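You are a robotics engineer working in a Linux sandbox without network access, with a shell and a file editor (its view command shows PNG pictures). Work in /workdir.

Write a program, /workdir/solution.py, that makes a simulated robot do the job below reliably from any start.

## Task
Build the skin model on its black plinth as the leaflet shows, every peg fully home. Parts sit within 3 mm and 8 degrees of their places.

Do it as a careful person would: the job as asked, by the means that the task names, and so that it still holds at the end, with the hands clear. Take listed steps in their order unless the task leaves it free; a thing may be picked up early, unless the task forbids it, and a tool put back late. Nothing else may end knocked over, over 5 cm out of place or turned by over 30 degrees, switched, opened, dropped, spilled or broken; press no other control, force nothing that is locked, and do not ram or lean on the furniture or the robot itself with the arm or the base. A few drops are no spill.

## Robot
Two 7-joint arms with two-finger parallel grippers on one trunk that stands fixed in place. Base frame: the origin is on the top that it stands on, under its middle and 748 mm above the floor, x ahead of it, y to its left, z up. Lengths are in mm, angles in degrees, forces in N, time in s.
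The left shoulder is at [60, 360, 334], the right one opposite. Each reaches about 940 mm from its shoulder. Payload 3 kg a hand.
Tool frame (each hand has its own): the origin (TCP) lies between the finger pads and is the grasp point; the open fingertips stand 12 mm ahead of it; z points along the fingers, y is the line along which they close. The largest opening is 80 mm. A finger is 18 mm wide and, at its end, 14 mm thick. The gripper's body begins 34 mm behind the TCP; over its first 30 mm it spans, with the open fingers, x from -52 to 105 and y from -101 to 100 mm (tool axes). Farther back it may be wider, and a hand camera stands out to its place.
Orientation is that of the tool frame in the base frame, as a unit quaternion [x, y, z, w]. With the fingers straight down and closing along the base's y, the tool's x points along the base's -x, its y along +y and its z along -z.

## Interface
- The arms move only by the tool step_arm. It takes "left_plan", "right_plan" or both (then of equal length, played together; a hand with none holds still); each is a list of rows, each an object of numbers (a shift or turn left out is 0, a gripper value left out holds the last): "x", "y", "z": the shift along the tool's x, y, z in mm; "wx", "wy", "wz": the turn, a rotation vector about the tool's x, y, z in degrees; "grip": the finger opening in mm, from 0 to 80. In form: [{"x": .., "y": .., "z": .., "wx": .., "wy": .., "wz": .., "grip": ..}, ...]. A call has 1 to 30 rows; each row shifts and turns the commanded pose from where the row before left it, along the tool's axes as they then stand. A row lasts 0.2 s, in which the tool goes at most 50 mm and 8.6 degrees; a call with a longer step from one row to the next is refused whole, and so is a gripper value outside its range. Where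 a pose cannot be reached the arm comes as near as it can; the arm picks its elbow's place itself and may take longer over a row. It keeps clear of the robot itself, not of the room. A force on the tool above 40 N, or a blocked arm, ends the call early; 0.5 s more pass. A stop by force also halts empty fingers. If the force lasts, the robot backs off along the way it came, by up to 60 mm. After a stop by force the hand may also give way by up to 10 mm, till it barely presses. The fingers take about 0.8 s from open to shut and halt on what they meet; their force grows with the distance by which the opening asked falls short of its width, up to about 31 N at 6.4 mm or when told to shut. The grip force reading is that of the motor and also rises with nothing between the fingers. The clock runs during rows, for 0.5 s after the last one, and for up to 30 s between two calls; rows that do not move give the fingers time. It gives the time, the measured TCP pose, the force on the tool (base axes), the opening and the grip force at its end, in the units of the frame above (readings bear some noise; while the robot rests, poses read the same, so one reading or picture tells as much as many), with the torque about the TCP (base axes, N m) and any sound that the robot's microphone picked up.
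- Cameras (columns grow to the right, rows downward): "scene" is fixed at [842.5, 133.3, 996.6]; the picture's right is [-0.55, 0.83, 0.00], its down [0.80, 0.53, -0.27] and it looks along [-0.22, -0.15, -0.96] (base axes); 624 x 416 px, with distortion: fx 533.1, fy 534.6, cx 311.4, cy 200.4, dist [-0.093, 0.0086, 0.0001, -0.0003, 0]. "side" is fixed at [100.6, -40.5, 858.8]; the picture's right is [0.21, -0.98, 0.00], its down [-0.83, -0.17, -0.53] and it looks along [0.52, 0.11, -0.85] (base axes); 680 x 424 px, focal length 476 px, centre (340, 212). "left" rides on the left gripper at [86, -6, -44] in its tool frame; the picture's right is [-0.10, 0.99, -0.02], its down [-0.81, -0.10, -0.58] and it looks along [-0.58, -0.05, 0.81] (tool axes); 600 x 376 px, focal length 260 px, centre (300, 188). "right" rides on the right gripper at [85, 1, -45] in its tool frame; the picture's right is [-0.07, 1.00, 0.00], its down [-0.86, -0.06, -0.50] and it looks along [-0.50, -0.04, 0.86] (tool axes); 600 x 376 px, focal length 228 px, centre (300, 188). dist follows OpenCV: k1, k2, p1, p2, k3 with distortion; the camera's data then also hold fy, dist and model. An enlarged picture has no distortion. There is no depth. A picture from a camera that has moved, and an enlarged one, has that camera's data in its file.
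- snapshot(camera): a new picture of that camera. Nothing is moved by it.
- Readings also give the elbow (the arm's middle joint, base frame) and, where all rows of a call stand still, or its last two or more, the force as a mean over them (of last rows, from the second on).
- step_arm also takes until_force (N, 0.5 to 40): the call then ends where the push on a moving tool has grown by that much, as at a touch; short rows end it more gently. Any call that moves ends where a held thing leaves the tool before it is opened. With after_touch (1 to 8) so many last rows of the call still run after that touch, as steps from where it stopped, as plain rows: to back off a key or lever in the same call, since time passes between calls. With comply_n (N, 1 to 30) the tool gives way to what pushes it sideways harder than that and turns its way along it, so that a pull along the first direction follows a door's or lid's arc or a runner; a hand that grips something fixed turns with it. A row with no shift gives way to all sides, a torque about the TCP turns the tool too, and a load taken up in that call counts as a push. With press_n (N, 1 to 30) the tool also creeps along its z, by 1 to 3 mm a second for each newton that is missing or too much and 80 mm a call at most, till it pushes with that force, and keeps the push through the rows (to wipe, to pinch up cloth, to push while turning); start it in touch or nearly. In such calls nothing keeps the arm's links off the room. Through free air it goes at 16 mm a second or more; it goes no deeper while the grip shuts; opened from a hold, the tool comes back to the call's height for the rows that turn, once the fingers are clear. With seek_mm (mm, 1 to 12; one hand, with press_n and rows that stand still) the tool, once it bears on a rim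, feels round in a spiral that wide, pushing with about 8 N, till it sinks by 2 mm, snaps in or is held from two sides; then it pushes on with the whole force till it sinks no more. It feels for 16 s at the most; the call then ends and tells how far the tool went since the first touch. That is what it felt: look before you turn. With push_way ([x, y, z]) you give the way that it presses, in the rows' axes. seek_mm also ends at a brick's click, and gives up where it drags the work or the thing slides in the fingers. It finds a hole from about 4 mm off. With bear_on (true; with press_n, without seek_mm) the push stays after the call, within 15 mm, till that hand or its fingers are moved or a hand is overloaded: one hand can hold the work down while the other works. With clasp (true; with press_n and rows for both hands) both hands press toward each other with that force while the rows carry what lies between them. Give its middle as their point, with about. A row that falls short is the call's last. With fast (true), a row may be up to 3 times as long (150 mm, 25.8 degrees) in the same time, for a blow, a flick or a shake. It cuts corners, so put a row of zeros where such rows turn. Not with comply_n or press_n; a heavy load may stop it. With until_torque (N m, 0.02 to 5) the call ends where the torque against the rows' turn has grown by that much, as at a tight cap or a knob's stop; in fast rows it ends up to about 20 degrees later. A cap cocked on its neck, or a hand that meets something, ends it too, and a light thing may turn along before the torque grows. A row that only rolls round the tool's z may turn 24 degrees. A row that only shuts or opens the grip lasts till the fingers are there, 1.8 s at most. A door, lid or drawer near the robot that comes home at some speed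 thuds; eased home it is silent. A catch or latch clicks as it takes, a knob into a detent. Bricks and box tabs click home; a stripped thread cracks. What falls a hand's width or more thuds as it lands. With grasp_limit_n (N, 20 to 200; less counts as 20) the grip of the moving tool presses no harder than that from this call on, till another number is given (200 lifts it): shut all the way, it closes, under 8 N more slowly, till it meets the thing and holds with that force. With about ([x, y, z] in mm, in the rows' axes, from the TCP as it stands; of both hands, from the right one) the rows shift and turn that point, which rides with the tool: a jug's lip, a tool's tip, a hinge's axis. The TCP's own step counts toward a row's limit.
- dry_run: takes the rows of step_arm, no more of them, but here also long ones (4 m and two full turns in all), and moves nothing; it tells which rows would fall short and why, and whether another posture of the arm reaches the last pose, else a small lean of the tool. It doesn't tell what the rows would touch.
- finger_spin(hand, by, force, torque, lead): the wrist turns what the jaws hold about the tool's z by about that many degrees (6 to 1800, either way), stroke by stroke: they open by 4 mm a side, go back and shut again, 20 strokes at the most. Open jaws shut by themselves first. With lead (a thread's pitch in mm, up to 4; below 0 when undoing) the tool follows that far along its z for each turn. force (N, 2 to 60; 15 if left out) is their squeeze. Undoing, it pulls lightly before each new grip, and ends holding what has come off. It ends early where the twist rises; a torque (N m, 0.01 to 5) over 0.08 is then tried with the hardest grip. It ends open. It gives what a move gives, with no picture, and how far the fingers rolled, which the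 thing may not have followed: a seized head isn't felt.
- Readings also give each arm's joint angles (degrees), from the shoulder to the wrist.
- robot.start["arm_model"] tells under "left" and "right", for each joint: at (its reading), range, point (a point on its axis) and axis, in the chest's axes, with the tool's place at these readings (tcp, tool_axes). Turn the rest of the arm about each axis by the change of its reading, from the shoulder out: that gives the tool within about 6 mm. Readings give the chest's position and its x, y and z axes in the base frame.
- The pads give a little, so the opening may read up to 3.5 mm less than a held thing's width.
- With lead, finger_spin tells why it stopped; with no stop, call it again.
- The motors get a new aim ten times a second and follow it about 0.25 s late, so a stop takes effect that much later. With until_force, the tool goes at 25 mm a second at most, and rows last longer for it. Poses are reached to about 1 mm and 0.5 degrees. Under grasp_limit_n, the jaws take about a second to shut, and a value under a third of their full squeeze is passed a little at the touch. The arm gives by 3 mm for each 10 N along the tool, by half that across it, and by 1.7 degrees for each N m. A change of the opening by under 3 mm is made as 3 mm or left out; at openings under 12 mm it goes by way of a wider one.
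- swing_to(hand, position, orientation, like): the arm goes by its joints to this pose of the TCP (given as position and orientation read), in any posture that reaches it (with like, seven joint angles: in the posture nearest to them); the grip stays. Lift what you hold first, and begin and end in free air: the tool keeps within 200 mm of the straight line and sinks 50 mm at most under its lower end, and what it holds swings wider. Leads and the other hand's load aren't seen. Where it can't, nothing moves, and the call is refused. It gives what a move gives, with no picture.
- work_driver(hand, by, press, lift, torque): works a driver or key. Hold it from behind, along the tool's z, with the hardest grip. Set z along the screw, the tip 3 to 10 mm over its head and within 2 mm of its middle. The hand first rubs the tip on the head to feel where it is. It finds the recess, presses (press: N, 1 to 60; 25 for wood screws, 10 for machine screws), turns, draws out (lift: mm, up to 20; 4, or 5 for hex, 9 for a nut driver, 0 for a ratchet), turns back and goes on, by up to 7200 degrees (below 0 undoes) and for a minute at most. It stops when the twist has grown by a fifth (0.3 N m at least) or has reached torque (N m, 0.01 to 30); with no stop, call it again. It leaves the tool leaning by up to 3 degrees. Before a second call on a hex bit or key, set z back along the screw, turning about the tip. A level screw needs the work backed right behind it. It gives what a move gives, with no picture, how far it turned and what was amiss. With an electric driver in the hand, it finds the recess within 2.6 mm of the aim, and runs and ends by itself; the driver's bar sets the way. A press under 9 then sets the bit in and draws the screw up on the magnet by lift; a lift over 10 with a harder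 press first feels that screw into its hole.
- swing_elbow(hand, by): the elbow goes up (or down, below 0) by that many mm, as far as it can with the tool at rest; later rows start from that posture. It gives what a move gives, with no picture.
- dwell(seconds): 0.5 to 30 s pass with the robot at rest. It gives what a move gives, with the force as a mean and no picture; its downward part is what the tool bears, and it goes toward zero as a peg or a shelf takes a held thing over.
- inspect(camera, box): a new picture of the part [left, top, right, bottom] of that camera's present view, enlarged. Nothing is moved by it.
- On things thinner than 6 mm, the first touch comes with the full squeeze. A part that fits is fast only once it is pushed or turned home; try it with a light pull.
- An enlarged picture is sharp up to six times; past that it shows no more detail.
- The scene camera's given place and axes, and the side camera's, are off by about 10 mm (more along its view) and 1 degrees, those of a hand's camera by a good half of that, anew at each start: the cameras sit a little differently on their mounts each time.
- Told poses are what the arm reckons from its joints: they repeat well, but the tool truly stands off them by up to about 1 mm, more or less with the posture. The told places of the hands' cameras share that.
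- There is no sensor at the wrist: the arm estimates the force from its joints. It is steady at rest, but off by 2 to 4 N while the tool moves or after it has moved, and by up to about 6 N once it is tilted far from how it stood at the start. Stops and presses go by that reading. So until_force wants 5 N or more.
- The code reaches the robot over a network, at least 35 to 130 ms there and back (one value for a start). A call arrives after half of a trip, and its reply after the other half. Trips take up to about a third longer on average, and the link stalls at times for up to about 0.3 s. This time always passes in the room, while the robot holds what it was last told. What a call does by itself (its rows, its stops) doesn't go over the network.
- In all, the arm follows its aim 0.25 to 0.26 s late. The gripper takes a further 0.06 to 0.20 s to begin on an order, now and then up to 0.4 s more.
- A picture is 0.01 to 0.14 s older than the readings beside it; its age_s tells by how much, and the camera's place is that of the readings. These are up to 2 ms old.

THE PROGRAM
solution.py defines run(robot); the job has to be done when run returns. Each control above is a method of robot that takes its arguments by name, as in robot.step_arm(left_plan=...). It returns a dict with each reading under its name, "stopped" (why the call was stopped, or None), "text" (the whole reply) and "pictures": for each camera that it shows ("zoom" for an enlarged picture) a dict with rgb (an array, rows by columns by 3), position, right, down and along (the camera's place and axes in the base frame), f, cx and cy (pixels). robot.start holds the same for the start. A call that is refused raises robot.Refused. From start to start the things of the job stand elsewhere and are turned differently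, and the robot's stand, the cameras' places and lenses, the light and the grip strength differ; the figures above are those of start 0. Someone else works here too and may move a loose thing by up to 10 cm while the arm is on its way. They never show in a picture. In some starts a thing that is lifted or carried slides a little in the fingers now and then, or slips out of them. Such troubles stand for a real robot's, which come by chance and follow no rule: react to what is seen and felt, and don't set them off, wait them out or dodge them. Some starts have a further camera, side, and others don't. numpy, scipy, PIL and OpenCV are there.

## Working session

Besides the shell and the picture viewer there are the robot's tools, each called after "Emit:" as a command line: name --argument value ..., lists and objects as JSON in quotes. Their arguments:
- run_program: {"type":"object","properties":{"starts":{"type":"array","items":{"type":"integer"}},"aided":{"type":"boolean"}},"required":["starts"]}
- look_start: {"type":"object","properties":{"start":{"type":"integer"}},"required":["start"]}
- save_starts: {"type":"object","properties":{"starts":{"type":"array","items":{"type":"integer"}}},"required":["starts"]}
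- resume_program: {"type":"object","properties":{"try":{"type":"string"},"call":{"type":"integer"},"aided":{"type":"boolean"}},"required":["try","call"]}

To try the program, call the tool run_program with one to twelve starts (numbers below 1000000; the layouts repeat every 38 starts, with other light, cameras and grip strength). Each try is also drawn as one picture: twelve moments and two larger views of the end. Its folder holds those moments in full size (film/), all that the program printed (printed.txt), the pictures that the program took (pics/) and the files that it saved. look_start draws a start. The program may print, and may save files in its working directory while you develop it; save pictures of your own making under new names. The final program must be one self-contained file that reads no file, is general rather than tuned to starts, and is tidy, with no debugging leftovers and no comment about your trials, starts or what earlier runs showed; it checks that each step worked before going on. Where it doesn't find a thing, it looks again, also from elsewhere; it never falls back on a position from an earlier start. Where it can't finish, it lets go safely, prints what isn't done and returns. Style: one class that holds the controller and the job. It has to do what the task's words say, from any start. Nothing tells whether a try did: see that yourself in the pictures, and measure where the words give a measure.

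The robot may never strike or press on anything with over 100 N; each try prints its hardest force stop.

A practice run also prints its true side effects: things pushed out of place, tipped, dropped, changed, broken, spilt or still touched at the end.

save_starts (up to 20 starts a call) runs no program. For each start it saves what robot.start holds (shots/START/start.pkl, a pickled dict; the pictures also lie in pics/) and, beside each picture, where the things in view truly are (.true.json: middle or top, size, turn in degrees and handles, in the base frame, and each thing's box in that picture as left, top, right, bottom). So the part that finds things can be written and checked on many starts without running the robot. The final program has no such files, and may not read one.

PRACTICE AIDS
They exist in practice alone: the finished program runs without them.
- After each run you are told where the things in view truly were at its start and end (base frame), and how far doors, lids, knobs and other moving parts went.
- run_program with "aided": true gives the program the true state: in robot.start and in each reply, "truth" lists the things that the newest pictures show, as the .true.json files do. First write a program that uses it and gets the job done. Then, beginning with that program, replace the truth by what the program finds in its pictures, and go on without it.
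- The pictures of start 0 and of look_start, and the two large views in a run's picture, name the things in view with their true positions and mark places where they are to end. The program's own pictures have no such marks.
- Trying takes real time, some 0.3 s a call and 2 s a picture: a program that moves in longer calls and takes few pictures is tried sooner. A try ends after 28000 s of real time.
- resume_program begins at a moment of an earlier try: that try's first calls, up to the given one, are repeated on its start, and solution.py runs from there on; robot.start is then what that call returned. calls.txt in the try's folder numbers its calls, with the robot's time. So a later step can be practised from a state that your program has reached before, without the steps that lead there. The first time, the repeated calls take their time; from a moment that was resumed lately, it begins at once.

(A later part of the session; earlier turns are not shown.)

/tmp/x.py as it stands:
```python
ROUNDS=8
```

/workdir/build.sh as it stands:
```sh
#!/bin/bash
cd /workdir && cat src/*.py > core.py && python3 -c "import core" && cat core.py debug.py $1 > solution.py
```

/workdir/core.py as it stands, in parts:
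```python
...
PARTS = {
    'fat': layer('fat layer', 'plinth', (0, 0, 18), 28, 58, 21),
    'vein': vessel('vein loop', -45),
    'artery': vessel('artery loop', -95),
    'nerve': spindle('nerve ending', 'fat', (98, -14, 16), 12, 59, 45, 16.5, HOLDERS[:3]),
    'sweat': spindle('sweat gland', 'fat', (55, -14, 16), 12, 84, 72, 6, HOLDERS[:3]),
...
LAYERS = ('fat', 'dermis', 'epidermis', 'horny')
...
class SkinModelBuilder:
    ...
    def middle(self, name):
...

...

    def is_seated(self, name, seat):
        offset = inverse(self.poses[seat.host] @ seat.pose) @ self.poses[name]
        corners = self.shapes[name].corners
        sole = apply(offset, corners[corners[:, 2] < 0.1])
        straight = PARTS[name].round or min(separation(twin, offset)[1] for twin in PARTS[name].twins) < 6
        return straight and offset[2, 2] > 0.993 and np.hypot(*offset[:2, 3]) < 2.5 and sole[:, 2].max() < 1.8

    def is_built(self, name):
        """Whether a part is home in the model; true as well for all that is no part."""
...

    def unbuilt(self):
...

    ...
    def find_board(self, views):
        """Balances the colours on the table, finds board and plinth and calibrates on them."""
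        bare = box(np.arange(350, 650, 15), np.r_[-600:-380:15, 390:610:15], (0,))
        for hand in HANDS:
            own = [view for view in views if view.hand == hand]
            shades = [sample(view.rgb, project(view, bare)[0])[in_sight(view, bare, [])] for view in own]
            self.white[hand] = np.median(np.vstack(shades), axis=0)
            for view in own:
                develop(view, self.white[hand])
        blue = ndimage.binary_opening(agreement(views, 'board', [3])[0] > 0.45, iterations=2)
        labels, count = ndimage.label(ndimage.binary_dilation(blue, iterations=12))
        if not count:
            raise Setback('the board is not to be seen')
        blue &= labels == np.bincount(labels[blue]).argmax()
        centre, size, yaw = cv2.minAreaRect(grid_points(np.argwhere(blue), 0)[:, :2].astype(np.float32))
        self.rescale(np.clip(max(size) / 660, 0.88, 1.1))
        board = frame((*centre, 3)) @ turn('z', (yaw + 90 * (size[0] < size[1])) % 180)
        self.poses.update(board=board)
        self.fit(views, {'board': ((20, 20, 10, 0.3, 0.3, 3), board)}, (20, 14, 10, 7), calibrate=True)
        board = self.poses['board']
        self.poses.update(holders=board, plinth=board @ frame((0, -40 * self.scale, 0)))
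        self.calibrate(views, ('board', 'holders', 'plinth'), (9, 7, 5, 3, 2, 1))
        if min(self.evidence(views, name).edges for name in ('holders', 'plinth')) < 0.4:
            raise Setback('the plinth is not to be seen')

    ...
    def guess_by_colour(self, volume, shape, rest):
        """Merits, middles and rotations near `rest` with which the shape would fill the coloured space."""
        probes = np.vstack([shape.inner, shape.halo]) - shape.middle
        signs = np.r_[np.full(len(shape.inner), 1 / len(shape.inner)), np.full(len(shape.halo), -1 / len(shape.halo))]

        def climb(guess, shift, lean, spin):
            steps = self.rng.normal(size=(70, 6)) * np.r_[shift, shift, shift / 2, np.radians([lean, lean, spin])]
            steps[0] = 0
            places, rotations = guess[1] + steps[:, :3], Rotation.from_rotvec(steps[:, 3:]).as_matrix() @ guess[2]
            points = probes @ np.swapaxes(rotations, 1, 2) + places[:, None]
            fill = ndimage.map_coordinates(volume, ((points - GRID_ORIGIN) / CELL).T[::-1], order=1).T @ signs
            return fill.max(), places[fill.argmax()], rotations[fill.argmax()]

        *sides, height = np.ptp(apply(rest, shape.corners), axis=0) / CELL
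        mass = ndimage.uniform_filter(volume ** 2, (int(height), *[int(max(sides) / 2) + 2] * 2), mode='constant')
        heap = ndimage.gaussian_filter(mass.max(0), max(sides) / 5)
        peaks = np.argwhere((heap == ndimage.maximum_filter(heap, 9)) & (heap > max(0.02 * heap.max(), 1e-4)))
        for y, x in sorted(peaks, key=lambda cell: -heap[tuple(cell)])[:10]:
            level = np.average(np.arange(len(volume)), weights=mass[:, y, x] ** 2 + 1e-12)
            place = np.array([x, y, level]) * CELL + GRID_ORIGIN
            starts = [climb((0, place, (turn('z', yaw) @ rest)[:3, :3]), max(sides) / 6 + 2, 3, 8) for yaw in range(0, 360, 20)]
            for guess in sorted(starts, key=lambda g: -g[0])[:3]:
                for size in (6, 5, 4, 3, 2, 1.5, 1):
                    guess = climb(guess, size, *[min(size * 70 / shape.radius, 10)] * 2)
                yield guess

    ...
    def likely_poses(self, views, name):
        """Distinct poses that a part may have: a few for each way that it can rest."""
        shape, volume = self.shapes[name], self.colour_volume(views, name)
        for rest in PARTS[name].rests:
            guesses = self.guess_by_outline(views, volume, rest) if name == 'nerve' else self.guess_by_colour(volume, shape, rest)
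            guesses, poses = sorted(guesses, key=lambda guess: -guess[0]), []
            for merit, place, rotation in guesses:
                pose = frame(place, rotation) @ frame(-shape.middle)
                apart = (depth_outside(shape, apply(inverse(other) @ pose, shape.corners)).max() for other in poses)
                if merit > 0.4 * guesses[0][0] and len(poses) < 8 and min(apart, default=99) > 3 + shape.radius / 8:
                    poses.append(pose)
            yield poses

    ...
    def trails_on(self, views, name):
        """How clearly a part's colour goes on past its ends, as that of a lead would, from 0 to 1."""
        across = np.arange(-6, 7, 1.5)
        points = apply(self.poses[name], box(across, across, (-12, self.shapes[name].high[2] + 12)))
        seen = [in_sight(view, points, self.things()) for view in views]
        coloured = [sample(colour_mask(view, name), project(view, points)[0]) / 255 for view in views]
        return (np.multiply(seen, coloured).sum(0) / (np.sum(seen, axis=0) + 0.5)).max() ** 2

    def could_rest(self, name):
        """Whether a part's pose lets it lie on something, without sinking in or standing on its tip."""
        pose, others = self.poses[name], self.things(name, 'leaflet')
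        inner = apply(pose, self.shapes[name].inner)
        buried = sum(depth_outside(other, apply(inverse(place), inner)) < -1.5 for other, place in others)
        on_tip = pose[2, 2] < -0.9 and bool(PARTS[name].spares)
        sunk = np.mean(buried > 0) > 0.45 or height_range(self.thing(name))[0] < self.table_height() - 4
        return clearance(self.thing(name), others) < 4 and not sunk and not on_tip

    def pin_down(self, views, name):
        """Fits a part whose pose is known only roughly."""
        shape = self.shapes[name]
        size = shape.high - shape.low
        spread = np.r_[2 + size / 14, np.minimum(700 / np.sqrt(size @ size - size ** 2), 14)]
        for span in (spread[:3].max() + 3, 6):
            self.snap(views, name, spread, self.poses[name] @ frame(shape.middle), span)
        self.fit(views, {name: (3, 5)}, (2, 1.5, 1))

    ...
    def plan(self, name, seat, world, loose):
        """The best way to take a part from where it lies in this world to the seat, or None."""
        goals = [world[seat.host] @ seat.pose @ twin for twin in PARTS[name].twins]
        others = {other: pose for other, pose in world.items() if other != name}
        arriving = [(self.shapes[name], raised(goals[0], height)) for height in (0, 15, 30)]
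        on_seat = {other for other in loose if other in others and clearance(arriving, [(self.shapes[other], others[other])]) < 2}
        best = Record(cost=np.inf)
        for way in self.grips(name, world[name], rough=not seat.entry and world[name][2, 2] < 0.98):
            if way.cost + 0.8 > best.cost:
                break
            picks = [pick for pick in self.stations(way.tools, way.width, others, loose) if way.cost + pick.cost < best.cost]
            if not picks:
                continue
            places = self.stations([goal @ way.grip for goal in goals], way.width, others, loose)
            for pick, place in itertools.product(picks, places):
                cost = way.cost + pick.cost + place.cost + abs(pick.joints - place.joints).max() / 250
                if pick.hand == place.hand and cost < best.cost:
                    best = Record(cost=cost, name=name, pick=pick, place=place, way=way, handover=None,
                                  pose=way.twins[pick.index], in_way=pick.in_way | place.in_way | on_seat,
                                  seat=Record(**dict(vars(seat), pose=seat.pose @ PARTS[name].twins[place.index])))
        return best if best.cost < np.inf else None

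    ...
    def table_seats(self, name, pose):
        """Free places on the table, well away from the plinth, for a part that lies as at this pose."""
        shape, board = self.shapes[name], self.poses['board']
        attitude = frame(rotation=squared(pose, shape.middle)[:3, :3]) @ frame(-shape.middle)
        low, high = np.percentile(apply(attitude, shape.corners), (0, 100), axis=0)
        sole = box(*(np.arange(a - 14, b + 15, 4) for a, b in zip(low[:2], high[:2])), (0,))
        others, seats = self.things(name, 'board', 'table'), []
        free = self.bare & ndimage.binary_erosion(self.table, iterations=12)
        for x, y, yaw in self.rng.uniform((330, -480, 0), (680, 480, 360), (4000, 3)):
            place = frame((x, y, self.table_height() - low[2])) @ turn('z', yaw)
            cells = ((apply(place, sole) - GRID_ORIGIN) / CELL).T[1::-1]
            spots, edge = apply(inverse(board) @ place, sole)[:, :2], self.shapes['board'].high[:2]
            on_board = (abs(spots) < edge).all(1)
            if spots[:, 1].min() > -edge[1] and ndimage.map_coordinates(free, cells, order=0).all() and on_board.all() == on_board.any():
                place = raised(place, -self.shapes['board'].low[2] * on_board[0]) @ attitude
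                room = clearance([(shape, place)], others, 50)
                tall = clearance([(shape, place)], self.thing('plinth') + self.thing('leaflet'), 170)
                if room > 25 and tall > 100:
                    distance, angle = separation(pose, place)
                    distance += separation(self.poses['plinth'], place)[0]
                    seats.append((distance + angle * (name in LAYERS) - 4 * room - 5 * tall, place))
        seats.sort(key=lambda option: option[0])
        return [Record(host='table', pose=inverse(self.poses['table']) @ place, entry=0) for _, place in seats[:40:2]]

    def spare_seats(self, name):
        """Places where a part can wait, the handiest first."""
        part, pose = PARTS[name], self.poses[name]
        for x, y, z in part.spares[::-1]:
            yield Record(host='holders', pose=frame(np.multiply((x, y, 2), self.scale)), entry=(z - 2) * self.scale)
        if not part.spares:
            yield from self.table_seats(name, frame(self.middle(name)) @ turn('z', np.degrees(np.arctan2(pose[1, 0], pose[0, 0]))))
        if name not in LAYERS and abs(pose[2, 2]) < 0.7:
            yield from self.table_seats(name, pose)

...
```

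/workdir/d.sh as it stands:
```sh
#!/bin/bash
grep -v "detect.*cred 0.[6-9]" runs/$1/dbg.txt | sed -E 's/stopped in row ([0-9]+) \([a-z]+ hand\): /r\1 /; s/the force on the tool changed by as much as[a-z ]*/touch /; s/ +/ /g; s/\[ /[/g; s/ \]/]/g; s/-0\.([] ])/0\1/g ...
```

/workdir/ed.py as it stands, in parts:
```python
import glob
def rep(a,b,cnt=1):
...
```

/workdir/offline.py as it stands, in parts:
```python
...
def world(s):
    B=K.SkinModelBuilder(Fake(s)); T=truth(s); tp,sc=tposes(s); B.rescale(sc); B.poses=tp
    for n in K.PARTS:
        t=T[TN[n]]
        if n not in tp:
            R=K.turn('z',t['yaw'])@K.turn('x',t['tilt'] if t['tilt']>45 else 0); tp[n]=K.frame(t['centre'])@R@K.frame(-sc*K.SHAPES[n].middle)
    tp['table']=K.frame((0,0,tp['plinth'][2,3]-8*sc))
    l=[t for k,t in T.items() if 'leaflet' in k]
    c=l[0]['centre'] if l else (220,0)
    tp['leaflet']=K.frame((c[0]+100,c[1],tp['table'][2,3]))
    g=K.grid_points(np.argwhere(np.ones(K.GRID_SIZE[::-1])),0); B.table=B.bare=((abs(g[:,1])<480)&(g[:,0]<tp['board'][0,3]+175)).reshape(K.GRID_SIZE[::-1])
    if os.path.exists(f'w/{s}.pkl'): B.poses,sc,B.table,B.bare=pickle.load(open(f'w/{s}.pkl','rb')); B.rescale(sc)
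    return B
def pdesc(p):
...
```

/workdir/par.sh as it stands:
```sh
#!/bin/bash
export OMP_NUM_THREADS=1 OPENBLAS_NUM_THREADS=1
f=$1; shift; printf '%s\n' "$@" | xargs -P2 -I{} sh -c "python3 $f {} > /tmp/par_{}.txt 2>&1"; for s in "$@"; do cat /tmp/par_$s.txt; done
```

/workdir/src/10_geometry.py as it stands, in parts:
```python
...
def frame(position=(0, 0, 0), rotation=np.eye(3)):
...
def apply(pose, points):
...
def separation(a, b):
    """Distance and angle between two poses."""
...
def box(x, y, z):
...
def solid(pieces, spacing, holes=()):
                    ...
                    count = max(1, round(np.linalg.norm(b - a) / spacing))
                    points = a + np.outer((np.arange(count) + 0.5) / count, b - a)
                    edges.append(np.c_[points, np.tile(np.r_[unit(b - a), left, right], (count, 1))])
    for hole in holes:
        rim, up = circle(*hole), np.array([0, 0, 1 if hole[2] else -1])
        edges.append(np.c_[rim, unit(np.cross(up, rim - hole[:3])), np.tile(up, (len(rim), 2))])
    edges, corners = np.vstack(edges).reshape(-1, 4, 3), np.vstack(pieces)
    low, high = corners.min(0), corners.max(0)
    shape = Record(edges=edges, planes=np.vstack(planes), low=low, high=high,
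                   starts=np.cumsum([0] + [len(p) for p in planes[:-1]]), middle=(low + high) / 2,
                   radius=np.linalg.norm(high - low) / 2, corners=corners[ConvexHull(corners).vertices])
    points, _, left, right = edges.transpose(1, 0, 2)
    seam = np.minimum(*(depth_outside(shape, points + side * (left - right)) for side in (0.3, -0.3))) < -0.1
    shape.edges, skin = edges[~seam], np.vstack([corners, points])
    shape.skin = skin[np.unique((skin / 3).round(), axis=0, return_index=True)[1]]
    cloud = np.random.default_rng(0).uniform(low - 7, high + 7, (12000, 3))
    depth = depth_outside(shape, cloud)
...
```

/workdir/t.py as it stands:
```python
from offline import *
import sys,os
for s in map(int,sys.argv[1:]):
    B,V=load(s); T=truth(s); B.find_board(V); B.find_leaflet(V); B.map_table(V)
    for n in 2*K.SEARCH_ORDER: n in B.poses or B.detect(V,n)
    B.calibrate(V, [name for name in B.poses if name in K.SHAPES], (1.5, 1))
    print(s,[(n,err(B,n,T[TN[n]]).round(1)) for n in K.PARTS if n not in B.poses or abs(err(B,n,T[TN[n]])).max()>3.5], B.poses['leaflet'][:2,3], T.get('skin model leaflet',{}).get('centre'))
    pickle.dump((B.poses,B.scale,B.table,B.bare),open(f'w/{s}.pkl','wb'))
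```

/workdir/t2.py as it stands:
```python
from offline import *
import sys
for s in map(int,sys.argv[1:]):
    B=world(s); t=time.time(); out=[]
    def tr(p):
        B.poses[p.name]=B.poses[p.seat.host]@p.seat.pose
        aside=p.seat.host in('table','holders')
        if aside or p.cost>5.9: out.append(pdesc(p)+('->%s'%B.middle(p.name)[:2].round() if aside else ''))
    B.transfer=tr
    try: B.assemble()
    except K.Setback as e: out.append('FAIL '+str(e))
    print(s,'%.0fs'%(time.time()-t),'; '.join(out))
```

View /workdir/v/a.png

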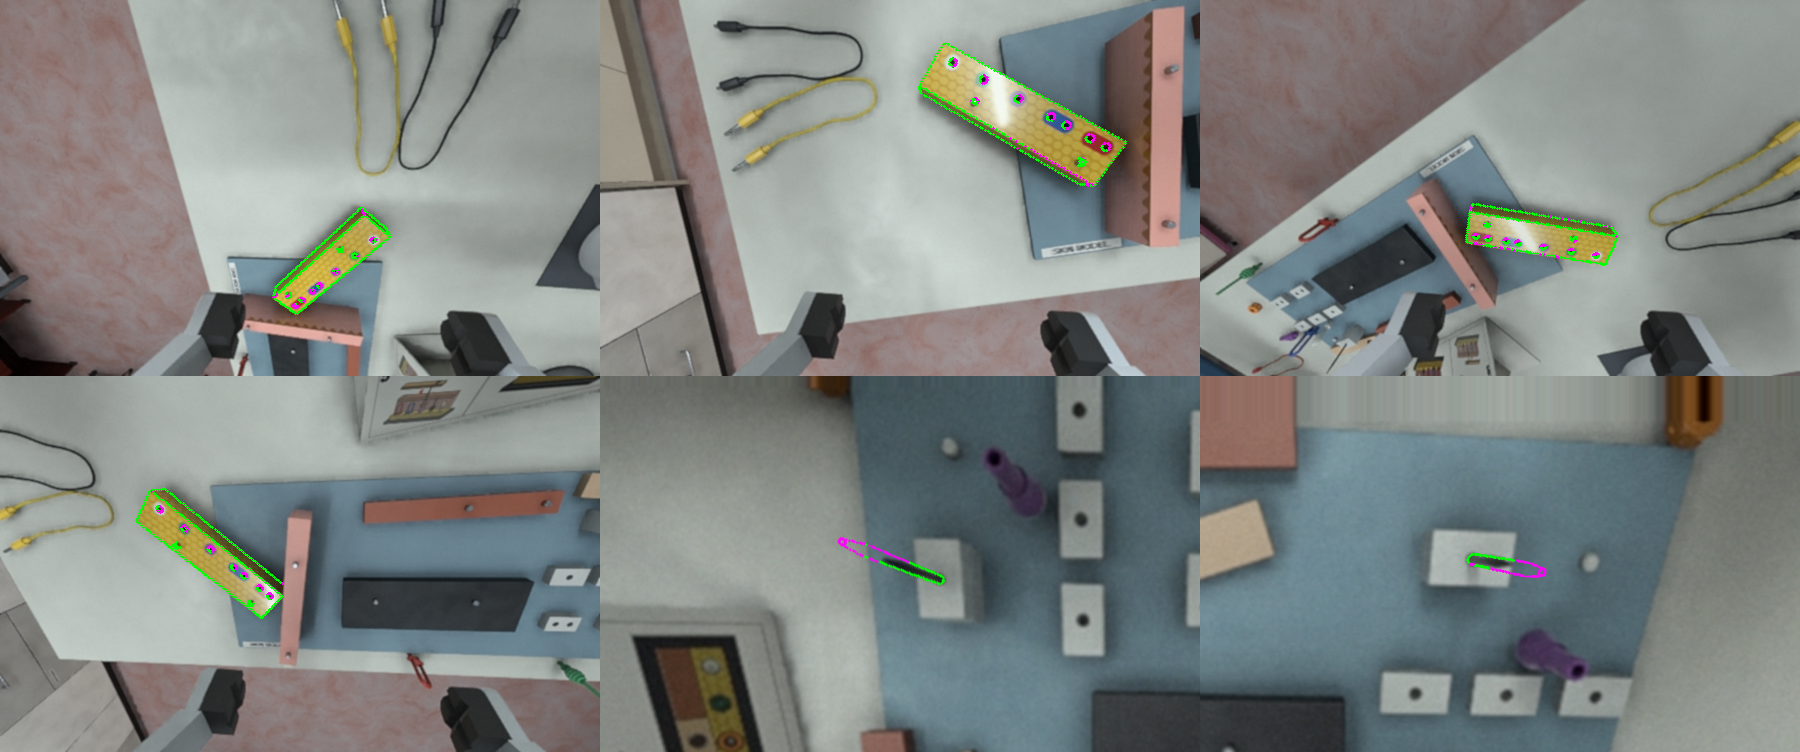

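```bash
cd /workdir && python3 - <<'E'
from ed import *
rep('''        across = np.arange(-6, 7, 1.5)
        points = apply(self.poses[name], box(across, across, (-12, self.shapes[name].high[2] + 12)))
''','''        shape, offsets = self.shapes[name], [np.arange(-6, 7, 1.5)] * 3
        offsets[shape.size.argmax()] = np.array([-1, 1]) * (shape.size.max() / 2 + 12)
        points = apply(self.poses[name], shape.middle + box(*offsets))
''')
rep("low=low, high=high,\n","low=low, high=high, size=high - low,\n")
rep('''        shape = self.shapes[name]
        size = shape.high - shape.low
''','''        shape, size = self.shapes[name], self.shapes[name].size
''',2)
rep('''            steps[0] = 0
            places,''','''            steps[:, :3] += np.outer(self.rng.normal(size=70) * shift * shape.radius / 30, guess[2][:, shape.size.argmax()])
            steps[0] = 0
            places,''')
rep("for size in (6, 5, 4, 3, 2, 1.5, 1):","for size in (6, 5, 4, 4, 3, 3, 2, 2, 1.5, 1):")
rep("np.mean(buried > 0) > 0.45","np.mean(buried > 0) > 0.6")
rep('''        """Distinct poses that a part may have: a few for each way that it can rest."""
''','''        """Distinct poses that a part may have: those in the holes that take it, then a few for each way it can rest."""
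        seats = [self.seat(name), *self.holder_seats(name)]
        yield [self.poses[seat.host] @ seat.pose for seat in seats if self.is_built(seat.host)]
''')
rep('''        for x, y, z in part.spares[::-1]:
            yield Record(host='holders', pose=frame(np.multiply((x, y, 2), self.scale)), entry=(z - 2) * self.scale)
''','''        yield from self.holder_seats(name)
''')
rep('''    def is_seated(self''','''    def holder_seats(self, name):
        return [Record(host='holders', pose=frame(np.multiply((x, y, 2), self.scale)), entry=(z - 2) * self.scale)
                for x, y, z in PARTS[name].spares[::-1]]

    def is_seated(self''')
rep('''            if way.cost + 0.8 > best.cost:
''','''            if way.cost + 0.8 > best.cost or name in LAYERS and seat.entry and way.cost > 4.5:
''')
E
./build.sh /tmp/x.py; cat > a.py <<'E'
from offline import *
B=world(1); n='dermis'; print({k:B.middle(k).round().tolist() for k in B.poses})
for seat in B.spare_seats(n):
    P=B.poses[seat.host]@seat.pose; p=B.plan(n,seat,B.poses,B.unbuilt()); print(P[:2,3],pdesc(p))
E
python3 a.py; time ./par.sh t.py 11 3 4 10
```

```text
{'fat': [499.0, -304.0, 17.0], 'dermis': [677.0, 81.0, 34.0], 'epidermis': [429.0, 57.0, 13.0], 'horny': [484.0, 46.0, 10.0], 'artery': [649.0, 274.0, 35.0], 'vein': [584.0, 419.0, 28.0], 'sweat': [601.0, 204.0, 42.0], 'nerve': [592.0, 240.0, 30.0], 'follicle': [651.0, 401.0, 31.0], 'oil': [426.0, 385.0, 0.0], 'hair': [459.0, 240.0, 48.0], 'plinth': [575.0, 42.0, 14.0], 'board': [537.0, 44.0, -2.0], 'holders': [539.0, 275.0, 19.0], 'table': [0.0, 0.0, -36.0], 'leaflet': [222.0, 0.0, 127.0]}
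11 [] [329.14  99.97] [230.0, 87.0, 131.0]
3 [] [290.11  -8.24] [190.0, -13.0, 127.0]
4 [] [ 344.8  -115.77] [245.0, -110.0, 128.0]
10 [] [287.78  77.27] [189.0, 64.0, 125.0]
real	2m9.714s
user	4m13.087s
sys	0m2.102s
```

```bash
cd /workdir && python3 - <<'E'
from ed import *
rep("(330, -480, 0), (680, 480, 360), (4000, 3)","(300, -520, 0), (700, 520, 360), (9000, 3)")
rep("if room > 25 and tall > 100:","if room > 15 and tall > 40:")
rep("np.arange(a - 14, b + 15, 4)","np.arange(a - 10, b + 11, 4)")
rep("iterations=12)\n        for x, y, yaw","iterations=8)\n        for x, y, yaw")
rep('''        seats.sort(key=lambda option: option[0])
        return [Record(host='table', pose=inverse(self.poses['table']) @ place, entry=0) for _, place in seats[:40:2]]
''','''        taken = []
        for _, place in sorted(seats, key=lambda option: option[0]):
            if len(taken) < 24 and all(max(separation(place, other)) > 30 for other in taken):
                taken.append(place)
                yield Record(host='table', pose=inverse(self.poses['table']) @ place, entry=0)
''')
E
./build.sh /tmp/x.py; sed -i 's/abs(g\[:,1\])<480/abs(g[:,1])<490/' offline.py; time ./par.sh t2.py 1 3 17 9 10 12 13 14 15 16 19
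```

```text
1 54s dermis l c1.5 x0 z56 p12 o16/16 ->[371. 440.]; horny r c1.8 x0 z14 p0 o16/16 ->[ 584. -373.]
3 42s epidermis l c5.4 x-10 z29 p0 o16/16 ->[426. 404.]; horny l c0.4 x0 z14 p0 o16/16 ->[599. 417.]
17 18s 
9 92s epidermis r c6.0 x-10 z28 p0 o16/16 ->[ 422. -318.]; horny l c4.0 x0 z17 p12 o8/16 ->[409.  31.]; horny l c8.1 x-35 z17 p12 o16/16 
10 52s epidermis l c13.6 x-9 z28 p12 o16/16 ->[469. 515.]; horny l c6.1 x17 z16 p25 o16/8 ->[522. 505.]
12 58s epidermis r c6.5 x-10 z28 p0 o16/16 ->[426. 310.]; horny r c0.1 x0 z14 p0 o16/16 ->[448. -45.]
13 75s epidermis l c7.3 x-10 z30 p12 o16/16 ->[357. 406.]; horny r c2.3 x-17 z14 p0 o16/16 ->[ 472. -435.]
14 30s horny r c3.9 x-17 z17 p12 o16/16 ->[ 535. -366.]
15 180s dermis r c0.0 x0 z53 p0 o16/16 ->[ 499. -218.]; epidermis l c6.4 x-9 z28 p12 o16/16 ->[517. 416.]; horny r c3.3 x0 z16 p0 o16/8 ->[ 503. -403.]
16 84s horny l c4.9 x0 z17 p12 o8/16 ->[333. 416.]
19 31s horny l c3.6 x0 z17 p12 o8/16 ->[ 321. -348.]; epidermis r c8.0 x35 z15 p12 o16/16 
real	6m24.975s
user	11m45.644s
sys	0m1.015s
```

Emit:
run_program --starts '[0,6,7,8,11,16]'

```text
start 0: the program ran to its end; ended at 1291 s after 868 calls; force stops 0; side effects: none; picture: runs/014_start0/film.png
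truly, at the start (base frame, mm): fat layer middle [555.0, -249.0, 16.0], turned 163.0 degrees; dermis block middle [516.0, -116.0, 31.0], turned -16.0 degrees; epidermis layer middle [372.0, 201.0, 8.0], turned 82.0 degrees; horny layer middle [461.0, 59.0, 7.0], turned -77.0 degrees; artery loop middle [610.0, 291.0, 33.0], turned 23.0 degrees; vein loop middle [667.0, 359.0, 33.0], turned -149.0 degrees; sweat gland middle [649.0, -2.0, 39.0], turned -53.0 degrees; nerve ending middle [663.0, 293.0, 27.0], turned 84.0 degrees; hair follicle middle [485.0, 338.0, 36.0], turned -25.0 degrees; oil gland middle [570.0, 414.0, -2.0], turned -119.0 degrees; hair shaft middle [445.0, 261.0, 45.0], turned 86.0 degrees; model plinth middle [554.0, 63.0, 11.0], turned 86.0 degrees; skin model board middle [517.0, 65.0, 12.0], turned 86.0 degrees; red lead middle [502.0, 582.0, -5.0]; blue lead middle [390.0, 566.0, -5.0]; red plug middle [536.0, 666.0, -2.0], turned 16.0 degrees
truly, at the end (base frame, mm): fat layer middle [555.0, 63.0, 33.0], turned 86.0 degrees; dermis block middle [541.0, 64.0, 75.0], turned 86.0 degrees; epidermis layer middle [540.0, 64.0, 111.0], turned 86.0 degrees; horny layer middle [537.0, 26.0, 123.0], turned 85.0 degrees; artery loop middle [561.0, -28.0, 65.0], turned -96.0 degrees; vein loop middle [565.0, 19.0, 65.0], turned 85.0 degrees; sweat gland middle [572.0, 114.0, 71.0], turned -75.0 degrees; nerve ending middle [575.0, 155.0, 59.0], turned 76.0 degrees; hair follicle middle [569.0, 70.0, 68.0], turned -35.0 degrees; oil gland middle [568.0, 70.0, 84.0], turned 177.0 degrees; hair shaft middle [569.0, 70.0, 122.0], turned 91.0 degrees; yellow plug middle [408.0, -539.0, -2.0], turned -137.0 degrees; yellow plug middle [362.0,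 -530.0, -2.0], turned -149.0 degrees; blue lead middle [390.0, 566.0, -5.0]; black plug middle [297.0, -510.0, -2.0], turned -15.0 degrees; red lead middle [502.0, 582.0, -5.0]
Looking again, as the fingers did not close on the epidermis layer.
Looking again, as the left hand fell short of its aim.
Looking again, as the hair follicle did not stay home.
Looking again, as the hair follicle did not stay home.
Looking again, as the hair follicle did not stay home.
The skin model is built.

start 6: the program ran to its end; ended at 1403 s after 965 calls; force stops 0; side effects: none; picture: runs/014_start6/film.png
truly, at the start (base frame, mm): fat layer middle [504.0, -242.0, 19.0], turned -134.0 degrees; dermis block middle [505.0, -97.0, 35.0], turned 12.0 degrees; epidermis layer middle [345.0, 47.0, 11.0], turned -94.0 degrees; horny layer middle [449.0, 58.0, 10.0], turned -86.0 degrees; artery loop middle [607.0, 239.0, 36.0], turned -58.0 degrees; vein loop middle [557.0, 453.0, 8.0], turned -78.0 degrees; sweat gland middle [530.0, 319.0, 42.0], turned 67.0 degrees; nerve ending middle [535.0, 237.0, 30.0], turned -3.0 degrees; hair follicle middle [514.0, 377.0, 39.0], turned -71.0 degrees; oil gland middle [491.0, 477.0, 1.0], turned 16.0 degrees; hair shaft middle [397.0, 256.0, 48.0], turned 109.0 degrees; red lead middle [344.0, 579.0, -3.0]; model plinth middle [540.0, 80.0, 15.0], turned 96.0 degrees; blue lead middle [227.0, 578.0, -3.0]; skin model board middle [502.0, 76.0, 16.0], turned 96.0 degrees; blue plug middle [233.0, 655.0, 3.0], turned -37.0 degrees
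truly, at the end (base frame, mm): fat layer middle [537.0, 82.0, 36.0], turned 95.0 degrees; dermis block middle [463.0, 63.0, 30.0], turned 105.0 degrees; epidermis layer middle [403.0, 491.0, 6.0], turned -131.0 degrees; horny layer middle [606.0, -335.0, 3.0], turned -119.0 degrees; artery loop middle [559.0, -6.0, 68.0], turned -85.0 degrees; vein loop middle [555.0, 41.0, 68.0], turned -84.0 degrees; sweat gland middle [546.0, 135.0, 74.0], turned 5.0 degrees; nerve ending middle [542.0, 176.0, 63.0], turned -160.0 degrees; hair follicle middle [550.0, 91.0, 72.0], turned -127.0 degrees; oil gland middle [550.0, 90.0, 87.0], turned 172.0 degrees; hair shaft middle [550.0, 91.0, 125.0], turned 75.0 degrees; black plug middle [424.0, -597.0, 1.0], turned 11.0 degrees; yellow plug middle [457.0, -511.0, 1.0], turned -43.0 degrees; black lead middle [362.0, -492.0, -3.0]; red lead middle [344.0, 579.0, -3.0]; yellow plug middle [488.0, -537.0, 1.0], turned 163.0 degrees
Looking again, as the fingers met something beside the epidermis layer.
Looking again, as the oil gland slipped out of the fingers.
Looking again, as the oil gland does not go home.
Looking again, as the oil gland does not go home.
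Looking again, as the dermis block does not go home.
Looking again, as there is no room to take hold of the dermis block.
Looking again, as there is no room to take hold of the dermis block.
Looking again, as there is no room to take hold of the dermis block.
Not fitted: dermis block, epidermis layer, horny layer

start 7: the program ran to its end; ended at 931 s after 561 calls; force stops 0; side effects: skin follicle on the floor; picture: runs/014_start7/film.png
truly, at the start (base frame, mm): fat layer middle [578.0, -373.0, 22.0], turned 113.0 degrees; dermis block middle [568.0, -232.0, 39.0], turned 8.0 degrees; epidermis layer middle [400.0, 68.0, 18.0], turned 98.0 degrees; horny layer middle [478.0, -53.0, 14.0], turned 102.0 degrees; artery loop middle [661.0, 1.0, 40.0], turned 68.0 degrees; vein loop middle [462.0, 300.0, 8.0], turned -131.0 degrees; sweat gland middle [709.0, 75.0, 39.0], turned -106.0 degrees; nerve ending middle [676.0, 51.0, 35.0], turned -131.0 degrees; hair follicle middle [634.0, 272.0, 44.0], turned -114.0 degrees; oil gland middle [436.0, 281.0, 13.0], turned -175.0 degrees; hair shaft middle [445.0, 158.0, 53.0], turned 94.0 degrees; skin model leaflet middle [253.0, -111.0, 131.0], turned 99.0 degrees; model plinth middle [587.0, -27.0, 19.0], turned 94.0 degrees; skin model board middle [548.0, -30.0, 20.0], turned 94.0 degrees; red lead middle [404.0, 478.0, 1.0]
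truly, at the end (base frame, mm): fat layer middle [587.0, -27.0, 41.0], turned 94.0 degrees; dermis block middle [568.0, -232.0, 39.0], turned 8.0 degrees; epidermis layer middle [400.0, 68.0, 18.0], turned 98.0 degrees; horny layer middle [333.0, 394.0, 6.0], turned 102.0 degrees; artery loop middle [608.0, -119.0, 74.0], turned 94.0 degrees; vein loop middle [604.0, -70.0, 74.0], turned 94.0 degrees; sweat gland middle [596.0, 27.0, 80.0], turned -113.0 degrees; nerve ending middle [593.0, 69.0, 68.0], turned -133.0 degrees; hair follicle middle [424.0, -133.0, -732.0], turned -51.0 degrees; oil gland middle [436.0, 281.0, 13.0], turned -175.0 degrees; hair shaft middle [445.0, 158.0, 53.0], turned 94.0 degrees; red plug middle [417.0, 586.0, 5.0], turned -53.0 degrees; red plug middle [373.0, 582.0, 5.0], turned -28.0 degrees; black lead middle [371.0, -576.0, 1.0]; blue plug middle [324.0, 534.0, 5.0], turned 108.0 degrees; red lead middle [404.0, 478.0, 1.0]
Looking again, as the hair follicle slipped out of the fingers.
Looking again, as the hair follicle is not to be seen.
Looking again, as the hair follicle is not to be seen.
Looking again, as the hair follicle is not to be seen.
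Looking again, as the hair follicle is not to be seen.
Looking again, as the hair follicle is not to be seen.
Looking again, as the hair follicle is not to be seen.
Looking again, as the hair follicle is not to be seen.
Not fitted: hair follicle, oil gland, hair shaft, dermis block, epidermis layer, horny layer

start 8: the program ran to its end; ended at 853 s after 555 calls; force stops 0; side effects: none; picture: runs/014_start8/film.png
truly, at the start (base frame, mm): fat layer middle [605.0, -221.0, 23.0], turned -117.0 degrees; dermis block middle [545.0, -99.0, 39.0], turned -154.0 degrees; epidermis layer middle [383.0, 38.0, 18.0], turned 89.0 degrees; horny layer middle [474.0, 108.0, 14.0], turned 101.0 degrees; artery loop middle [640.0, 26.0, 41.0], turned -45.0 degrees; vein loop middle [564.0, 492.0, 3.0], turned -26.0 degrees; sweat gland middle [522.0, 411.0, 47.0], turned -70.0 degrees; nerve ending middle [523.0, 315.0, 35.0], turned -42.0 degrees; hair follicle middle [595.0, 320.0, 44.0], turned -73.0 degrees; oil gland middle [319.0, 350.0, 5.0], turned 180.0 degrees; hair shaft middle [411.0, 286.0, 53.0], turned 95.0 degrees; model plinth middle [556.0, 103.0, 19.0], turned 95.0 degrees; skin model board middle [517.0, 100.0, 20.0], turned 95.0 degrees; blue lead middle [257.0, 540.0, 1.0]; red lead middle [427.0, 623.0, 1.0]; skin model leaflet middle [202.0, 13.0, 131.0], turned 105.0 degrees
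truly, at the end (base frame, mm): fat layer middle [556.0, 103.0, 41.0], turned 95.0 degrees; dermis block middle [545.0, -99.0, 39.0], turned -154.0 degrees; epidermis layer middle [383.0, 38.0, 18.0], turned 89.0 degrees; horny layer middle [378.0, 485.0, 6.0], turned 52.0 degrees; artery loop middle [579.0, 12.0, 74.0], turned -85.0 degrees; vein loop middle [574.0, 61.0, 74.0], turned 96.0 degrees; sweat gland middle [565.0, 158.0, 80.0], turned -125.0 degrees; nerve ending middle [561.0, 200.0, 68.0], turned -73.0 degrees; hair follicle middle [569.0, 112.0, 77.0], turned -108.0 degrees; oil gland middle [319.0, 350.0, 5.0], turned 180.0 degrees; hair shaft middle [411.0, 286.0, 53.0], turned 95.0 degrees; black plug middle [463.0, -570.0, 5.0], turned -126.0 degrees; black lead middle [379.0, -483.0, 1.0]; yellow lead middle [435.0, -474.0, 3.0]; yellow plug middle [501.0, -548.0, 5.0], turned -137.0 degrees; black plug middle [318.0, -586.0, 5.0], turned -49.0 degrees
Looking again, as a move was refused: it found no way there; nothing moved.
Looking again, as a move was refused: it found no way there; nothing moved.
Looking again, as a move was refused: it found no way there; nothing moved.
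Looking again, as a move was refused: it found no way there; nothing moved.
Looking again, as a move was refused: it found no way there; nothing moved.
Looking again, as a move was refused: it found no way there; nothing moved.
Looking again, as a move was refused: it found no way there; nothing moved.
Looking again, as a move was refused: it found no way there; nothing moved.
Not fitted: oil gland, hair shaft, dermis block, epidermis layer, horny layer

start 11: the program ran to its end; ended at 1008 s after 694 calls; force stops 0; side effects: none; picture: runs/014_start11/film.png
truly, at the start (base frame, mm): fat layer middle [514.0, -295.0, 22.0], turned -129.0 degrees; dermis block middle [559.0, -175.0, 38.0], turned -4.0 degrees; epidermis layer middle [439.0, 24.0, 17.0], turned -85.0 degrees; horny layer middle [414.0, 231.0, 14.0], turned -92.0 degrees; artery loop middle [692.0, 25.0, 31.0], turned 57.0 degrees; vein loop middle [496.0, 294.0, 39.0], turned -107.0 degrees; sweat gland middle [686.0, 255.0, 38.0], turned 14.0 degrees; nerve ending middle [495.0, 235.0, 33.0], turned -116.0 degrees; hair follicle middle [499.0, 389.0, 7.0], turned -4.0 degrees; oil gland middle [605.0, 387.0, 5.0], turned -97.0 degrees; hair shaft middle [450.0, 201.0, 51.0], turned -130.0 degrees; model plinth middle [580.0, 20.0, 18.0], turned 93.0 degrees; skin model board middle [542.0, 19.0, 19.0], turned 93.0 degrees; red lead middle [414.0, 531.0, 1.0]; skin model leaflet middle [230.0, 87.0, 131.0], turned 102.0 degrees; red plug middle [431.0, 637.0, 5.0], turned -51.0 degrees
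truly, at the end (base frame, mm): fat layer middle [580.0, 21.0, 39.0], turned 93.0 degrees; dermis block middle [566.0, 20.0, 80.0], turned 93.0 degrees; epidermis layer middle [566.0, 20.0, 116.0], turned 93.0 degrees; horny layer middle [567.0, -17.0, 127.0], turned 93.0 degrees; artery loop middle [597.0, -67.0, 70.0], turned 91.0 degrees; vein loop middle [595.0, -20.0, 70.0], turned -87.0 degrees; sweat gland middle [590.0, 72.0, 77.0], turned 0.0 degrees; nerve ending middle [589.0, 112.0, 65.0], turned -150.0 degrees; hair follicle middle [593.0, 29.0, 74.0], turned -49.0 degrees; oil gland middle [593.0, 29.0, 89.0], turned -163.0 degrees; hair shaft middle [593.0, 29.0, 126.0], turned -154.0 degrees; black lead middle [391.0, -536.0, 1.0]; red lead middle [414.0, 531.0, 1.0]; yellow lead middle [461.0, -527.0, 1.0]; red plug middle [387.0, 635.0, 5.0], turned -35.0 degrees; red plug middle [431.0, 637.0, 5.0], turned -51.0 degrees
Looking again, as the hair follicle did not stay home.
Looking again, as the hair shaft did not stay home.
Looking again, as the horny layer slipped out of the fingers.
The skin model is built.

start 16: the program ran to its end; ended at 666 s after 424 calls; force stops 0; side effects: none; picture: runs/014_start16/film.png
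truly, at the start (base frame, mm): fat layer middle [537.0, -274.0, 18.0], turned -14.0 degrees; dermis block middle [534.0, -152.0, 34.0], turned -4.0 degrees; epidermis layer middle [404.0, 35.0, 12.0], turned -89.0 degrees; horny layer middle [494.0, 87.0, 8.0], turned 95.0 degrees; artery loop middle [396.0, 348.0, 35.0], turned -7.0 degrees; vein loop middle [687.0, -27.0, 35.0], turned 64.0 degrees; sweat gland middle [473.0, 220.0, 42.0], turned 90.0 degrees; nerve ending middle [634.0, 256.0, 29.0], turned 46.0 degrees; hair follicle middle [542.0, 425.0, 31.0], turned 64.0 degrees; oil gland middle [652.0, 338.0, 7.0], turned -8.0 degrees; hair shaft middle [444.0, 266.0, 47.0], turned -59.0 degrees; model plinth middle [579.0, 44.0, 13.0], turned 91.0 degrees; skin model board middle [539.0, 43.0, 14.0], turned 91.0 degrees; red lead middle [424.0, 528.0, -5.0]; blue lead middle [379.0, 578.0, -3.0]; red plug middle [446.0, 624.0, -2.0], turned -4.0 degrees
truly, at the end (base frame, mm): fat layer middle [579.0, 45.0, 36.0], turned 91.0 degrees; dermis block middle [534.0, -152.0, 34.0], turned -4.0 degrees; epidermis layer middle [404.0, 35.0, 12.0], turned -89.0 degrees; horny layer middle [373.0, 421.0, 0.0], turned -179.0 degrees; artery loop middle [396.0, 348.0, 35.0], turned -7.0 degrees; vein loop middle [594.0, 1.0, 69.0], turned 91.0 degrees; sweat gland middle [473.0, 220.0, 42.0], turned 90.0 degrees; nerve ending middle [634.0, 256.0, 29.0], turned 46.0 degrees; hair follicle middle [542.0, 425.0, 31.0], turned 64.0 degrees; oil gland middle [652.0, 338.0, 7.0], turned -8.0 degrees; hair shaft middle [444.0, 266.0, 47.0], turned -59.0 degrees; yellow plug middle [438.0, -537.0, -2.0], turned 177.0 degrees; blue lead middle [379.0, 578.0, -3.0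]; black plug middle [367.0, -576.0, -2.0], turned -112.0 degrees; red lead middle [424.0, 528.0, -5.0]; black plug middle [347.0, -582.0, -2.0], turned -4.0 degrees
Looking again, as the fat layer slipped out of the fingers.
Looking again, as a move was refused: it found no way there; nothing moved.
Looking again, as a move was refused: it found no way there; nothing moved.
Looking again, as a move was refused: it found no way there; nothing moved.
Looking again, as a move was refused: it found no way there; nothing moved.
Looking again, as a move was refused: it found no way there; nothing moved.
Looking again, as a move was refused: it found no way there; nothing moved.
Looking again, as a move was refused: it found no way there; nothing moved.
Not fitted: artery loop, nerve ending, sweat gland, hair follicle, oil gland, hair shaft, dermis block, epidermis layer, horny layer
```

```bash
cd /workdir; for s in 8 16; do ./d.sh 014_start$s | grep -m1 -B3 "refused"; done; ./d.sh 014_start16 | grep -m1 -B2 "slipped"; echo; ./d.sh 014_start7 | grep -m1 -B7 -A2 "slipped";  echo; ./d.sh 014_start11 | grep -B4 -A2 "SETBACK"; echo;  ./d.sh 014_start0 | grep -B4 -A1 "SETBACK" | grep -v survey
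```

```text
#97 meas [-.2 -.6 -.7 -.2 .5 -1.4] seat [-.2 -.1 -1.1 -.1 .8 -1.4] .67
#99 meas [-.4 -.1 2.6 .1 -.1 0] seat [-.5 -.2 1.5 0 .7 -1.4] .75
#99 PLAN oil->follicle r c1.6 x0 z15 p0 o40/40 [318.4 350.7 5.4]
#99 SETBACK a move was refused: it found no way there; nothing moved
#69 meas [.1 -.2 -1.4 -.2 0 .6] seat [.1 -.6 -1 -.1 .1 .5] .85
#71 meas [.2 .1 -.1 -.5 .1 -.1] seat [.3 -.5 -1.1 -.6 .2 .5] .87
#71 PLAN artery->fat r c1.4 x0 z64 p0 o23/23 [395.7 347.6 34.2]
#71 SETBACK a move was refused: it found no way there; nothing moved
#25 grasp 58.1 57.8 ev .86 125
#25 stop right r5 the held thing left the tool; the commanded [559.5 -194.8 116.8] [-.8 -.4 .3]
#25 SETBACK the fat layer slipped out of the fingers

#90 meas [0 -.4 .2 -.2 0 -.5] seat [-.3 .5 .4 -.2 -.1 -.9] .76
#92 meas [.6 -.3 -.1 .3 .2 0] seat [.4 .1 .3 .1 .1 -.9] .79
#92 PLAN follicle->fat l c0.2 x-0 z66 p0 o28/28 [634.4 271.7 44]
#93 close [-.9 0 .2 .2 1.2 -.1] .83
#95 close [-.3 .2 .9 0 0 -.1] .79
#96 grasp 11.5 11.7 ev .73 107
#96 stop left r9 the held thing left the tool; the commanded p [615.1 109.4 174] [.9 .3 -.6]
#96 SETBACK the hair follicle slipped out of the fingers
#96 survey
#112 detect follicle NONE

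#84 meas [-.2 -.1 .4 -.3 .1 1.1] seat [0 .4 16.5 -.1 .2 1] .76
#84 stop left r10 touch [582.3 24 100.1] [-2.6 -2.5 -.1]
#86 meas [.5 -.7 .4 -.5 -.5 0] seat [.9 -.9 .6 -.6 -.5 -.2] .58
#88 meas [-.1 -.1 1.5 .4 .1 .1] seat [.8 -1 2 -.2 -.4 -.1] .79
#88 SETBACK the hair follicle did not stay home
#88 survey
#104 still artery True .49
--
#136 meas [-.1 -.2 0 0 0 -.1] seat [-.4 .4 34.6 -.5 -.1 -.3] .93
#136 stop left r19 touch [593 26.9 149.1] [.1 -.8 1.3]
#138 meas [.5 -.3 -1 -.2 -.6 -.6] seat [.2 -.1 1.8 -.3 -1.2 -.6] .67
#140 meas [.1 -.4 .4 -1.6 -.9 0] seat [.5 -.5 2.2 -1.9 -1.6 -.6] .91
#140 SETBACK the hair shaft did not stay home
#140 survey
#156 still artery True .49
--
#193 close [.2 .7 .3 0 .6 .1] .66
#195 close [.1 -.3 .3 -.6 -.3 0] .82
#196 grasp 25.3 26.0 ev .93 105
#196 stop left r5 the held thing left the tool; the commanded p [414.3 246.8 66.7] [-1.1 -1.5 -2.5]
#196 SETBACK the horny layer slipped out of the fingers
#196 survey
#212 still vein True .45

#16 PLAN epidermis->table l c7.4 x-9 z29 p12 o23/23 [372 200.5 7.1]
#17 close [0 0 .3 .8 .1 0] .94
#19 close [0 0 0 -.2 0 0] .85
#19 stop left r8 touch [366.2 191.3 20.9] [0 -.7 .2]
#20 SETBACK the fingers did not close on the epidermis layer
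#20 grasp .0 7.4 ev .27 169
--
#37 close [.1 -.1 0 -.4 -.1 0] .90
#39 close [-.1 -.2 .7 0 .3 .1] .86
#39 stop left r6 touch [354.9 194.5 20.7] [-.6 -.9 .3]
#40 grasp 6.1 7.4 ev .80 175
#40 SETBACK the left hand fell short of its aim
#40 stop left r14 touch [354.7 194.6 23.6] [-.4 -1.6 -.7]
--
#134 meas [-.2 -.2 .1 0 -.4 -.6] seat [.1 .1 17.6 -.2 -.5 -1.1] .84
#134 stop left r11 touch [568.7 67.1 97.6] [.9 1.3 -1]
#136 meas [-1.1 -.1 -.2 -.2 1.4 .6] seat [-.7 .4 -.1 -.3 1.4 .7] .78
#138 meas [-.3 -.4 2.4 .2 -.2 0] seat [-1 0 2.3 -.1 1.3 .7] .72
#138 SETBACK the hair follicle did not stay home
--
#162 meas [.2 .1 .1 0 -.6 .1] seat [.5 -.3 17.3 -.1 -.9 -.2] .86
#162 stop left r10 touch [568.1 68.8 98.1] [1.6 1.1 -1]
#164 meas [-.5 -.5 -.8 -.2 .7 -.9] seat [-.2 .2 -.8 0 .7 -.6] .74
#166 meas [-.3 -.2 2.6 -.2 .1 -.2] seat [-.5 0 1.8 -.1 .8 -.8] .72
#166 SETBACK the hair follicle did not stay home
--
#190 meas [-.1 .2 -.2 -.1 .2 .1] seat [-.2 .8 17.3 .1 -.1 0] .84
#190 stop left r11 touch [568.1 68.5 97] [1.4 .4 -.1]
#192 meas [-.6 -.2 -.4 -.2 1.5 .4] seat [-.5 -.2 -.8 -.3 1.5 .5] .77
#194 meas [-.6 -.3 2.8 .1 -.2 0] seat [-1 -.4 2 -.2 1.3 .4] .72
#194 SETBACK the hair follicle did not stay home
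```

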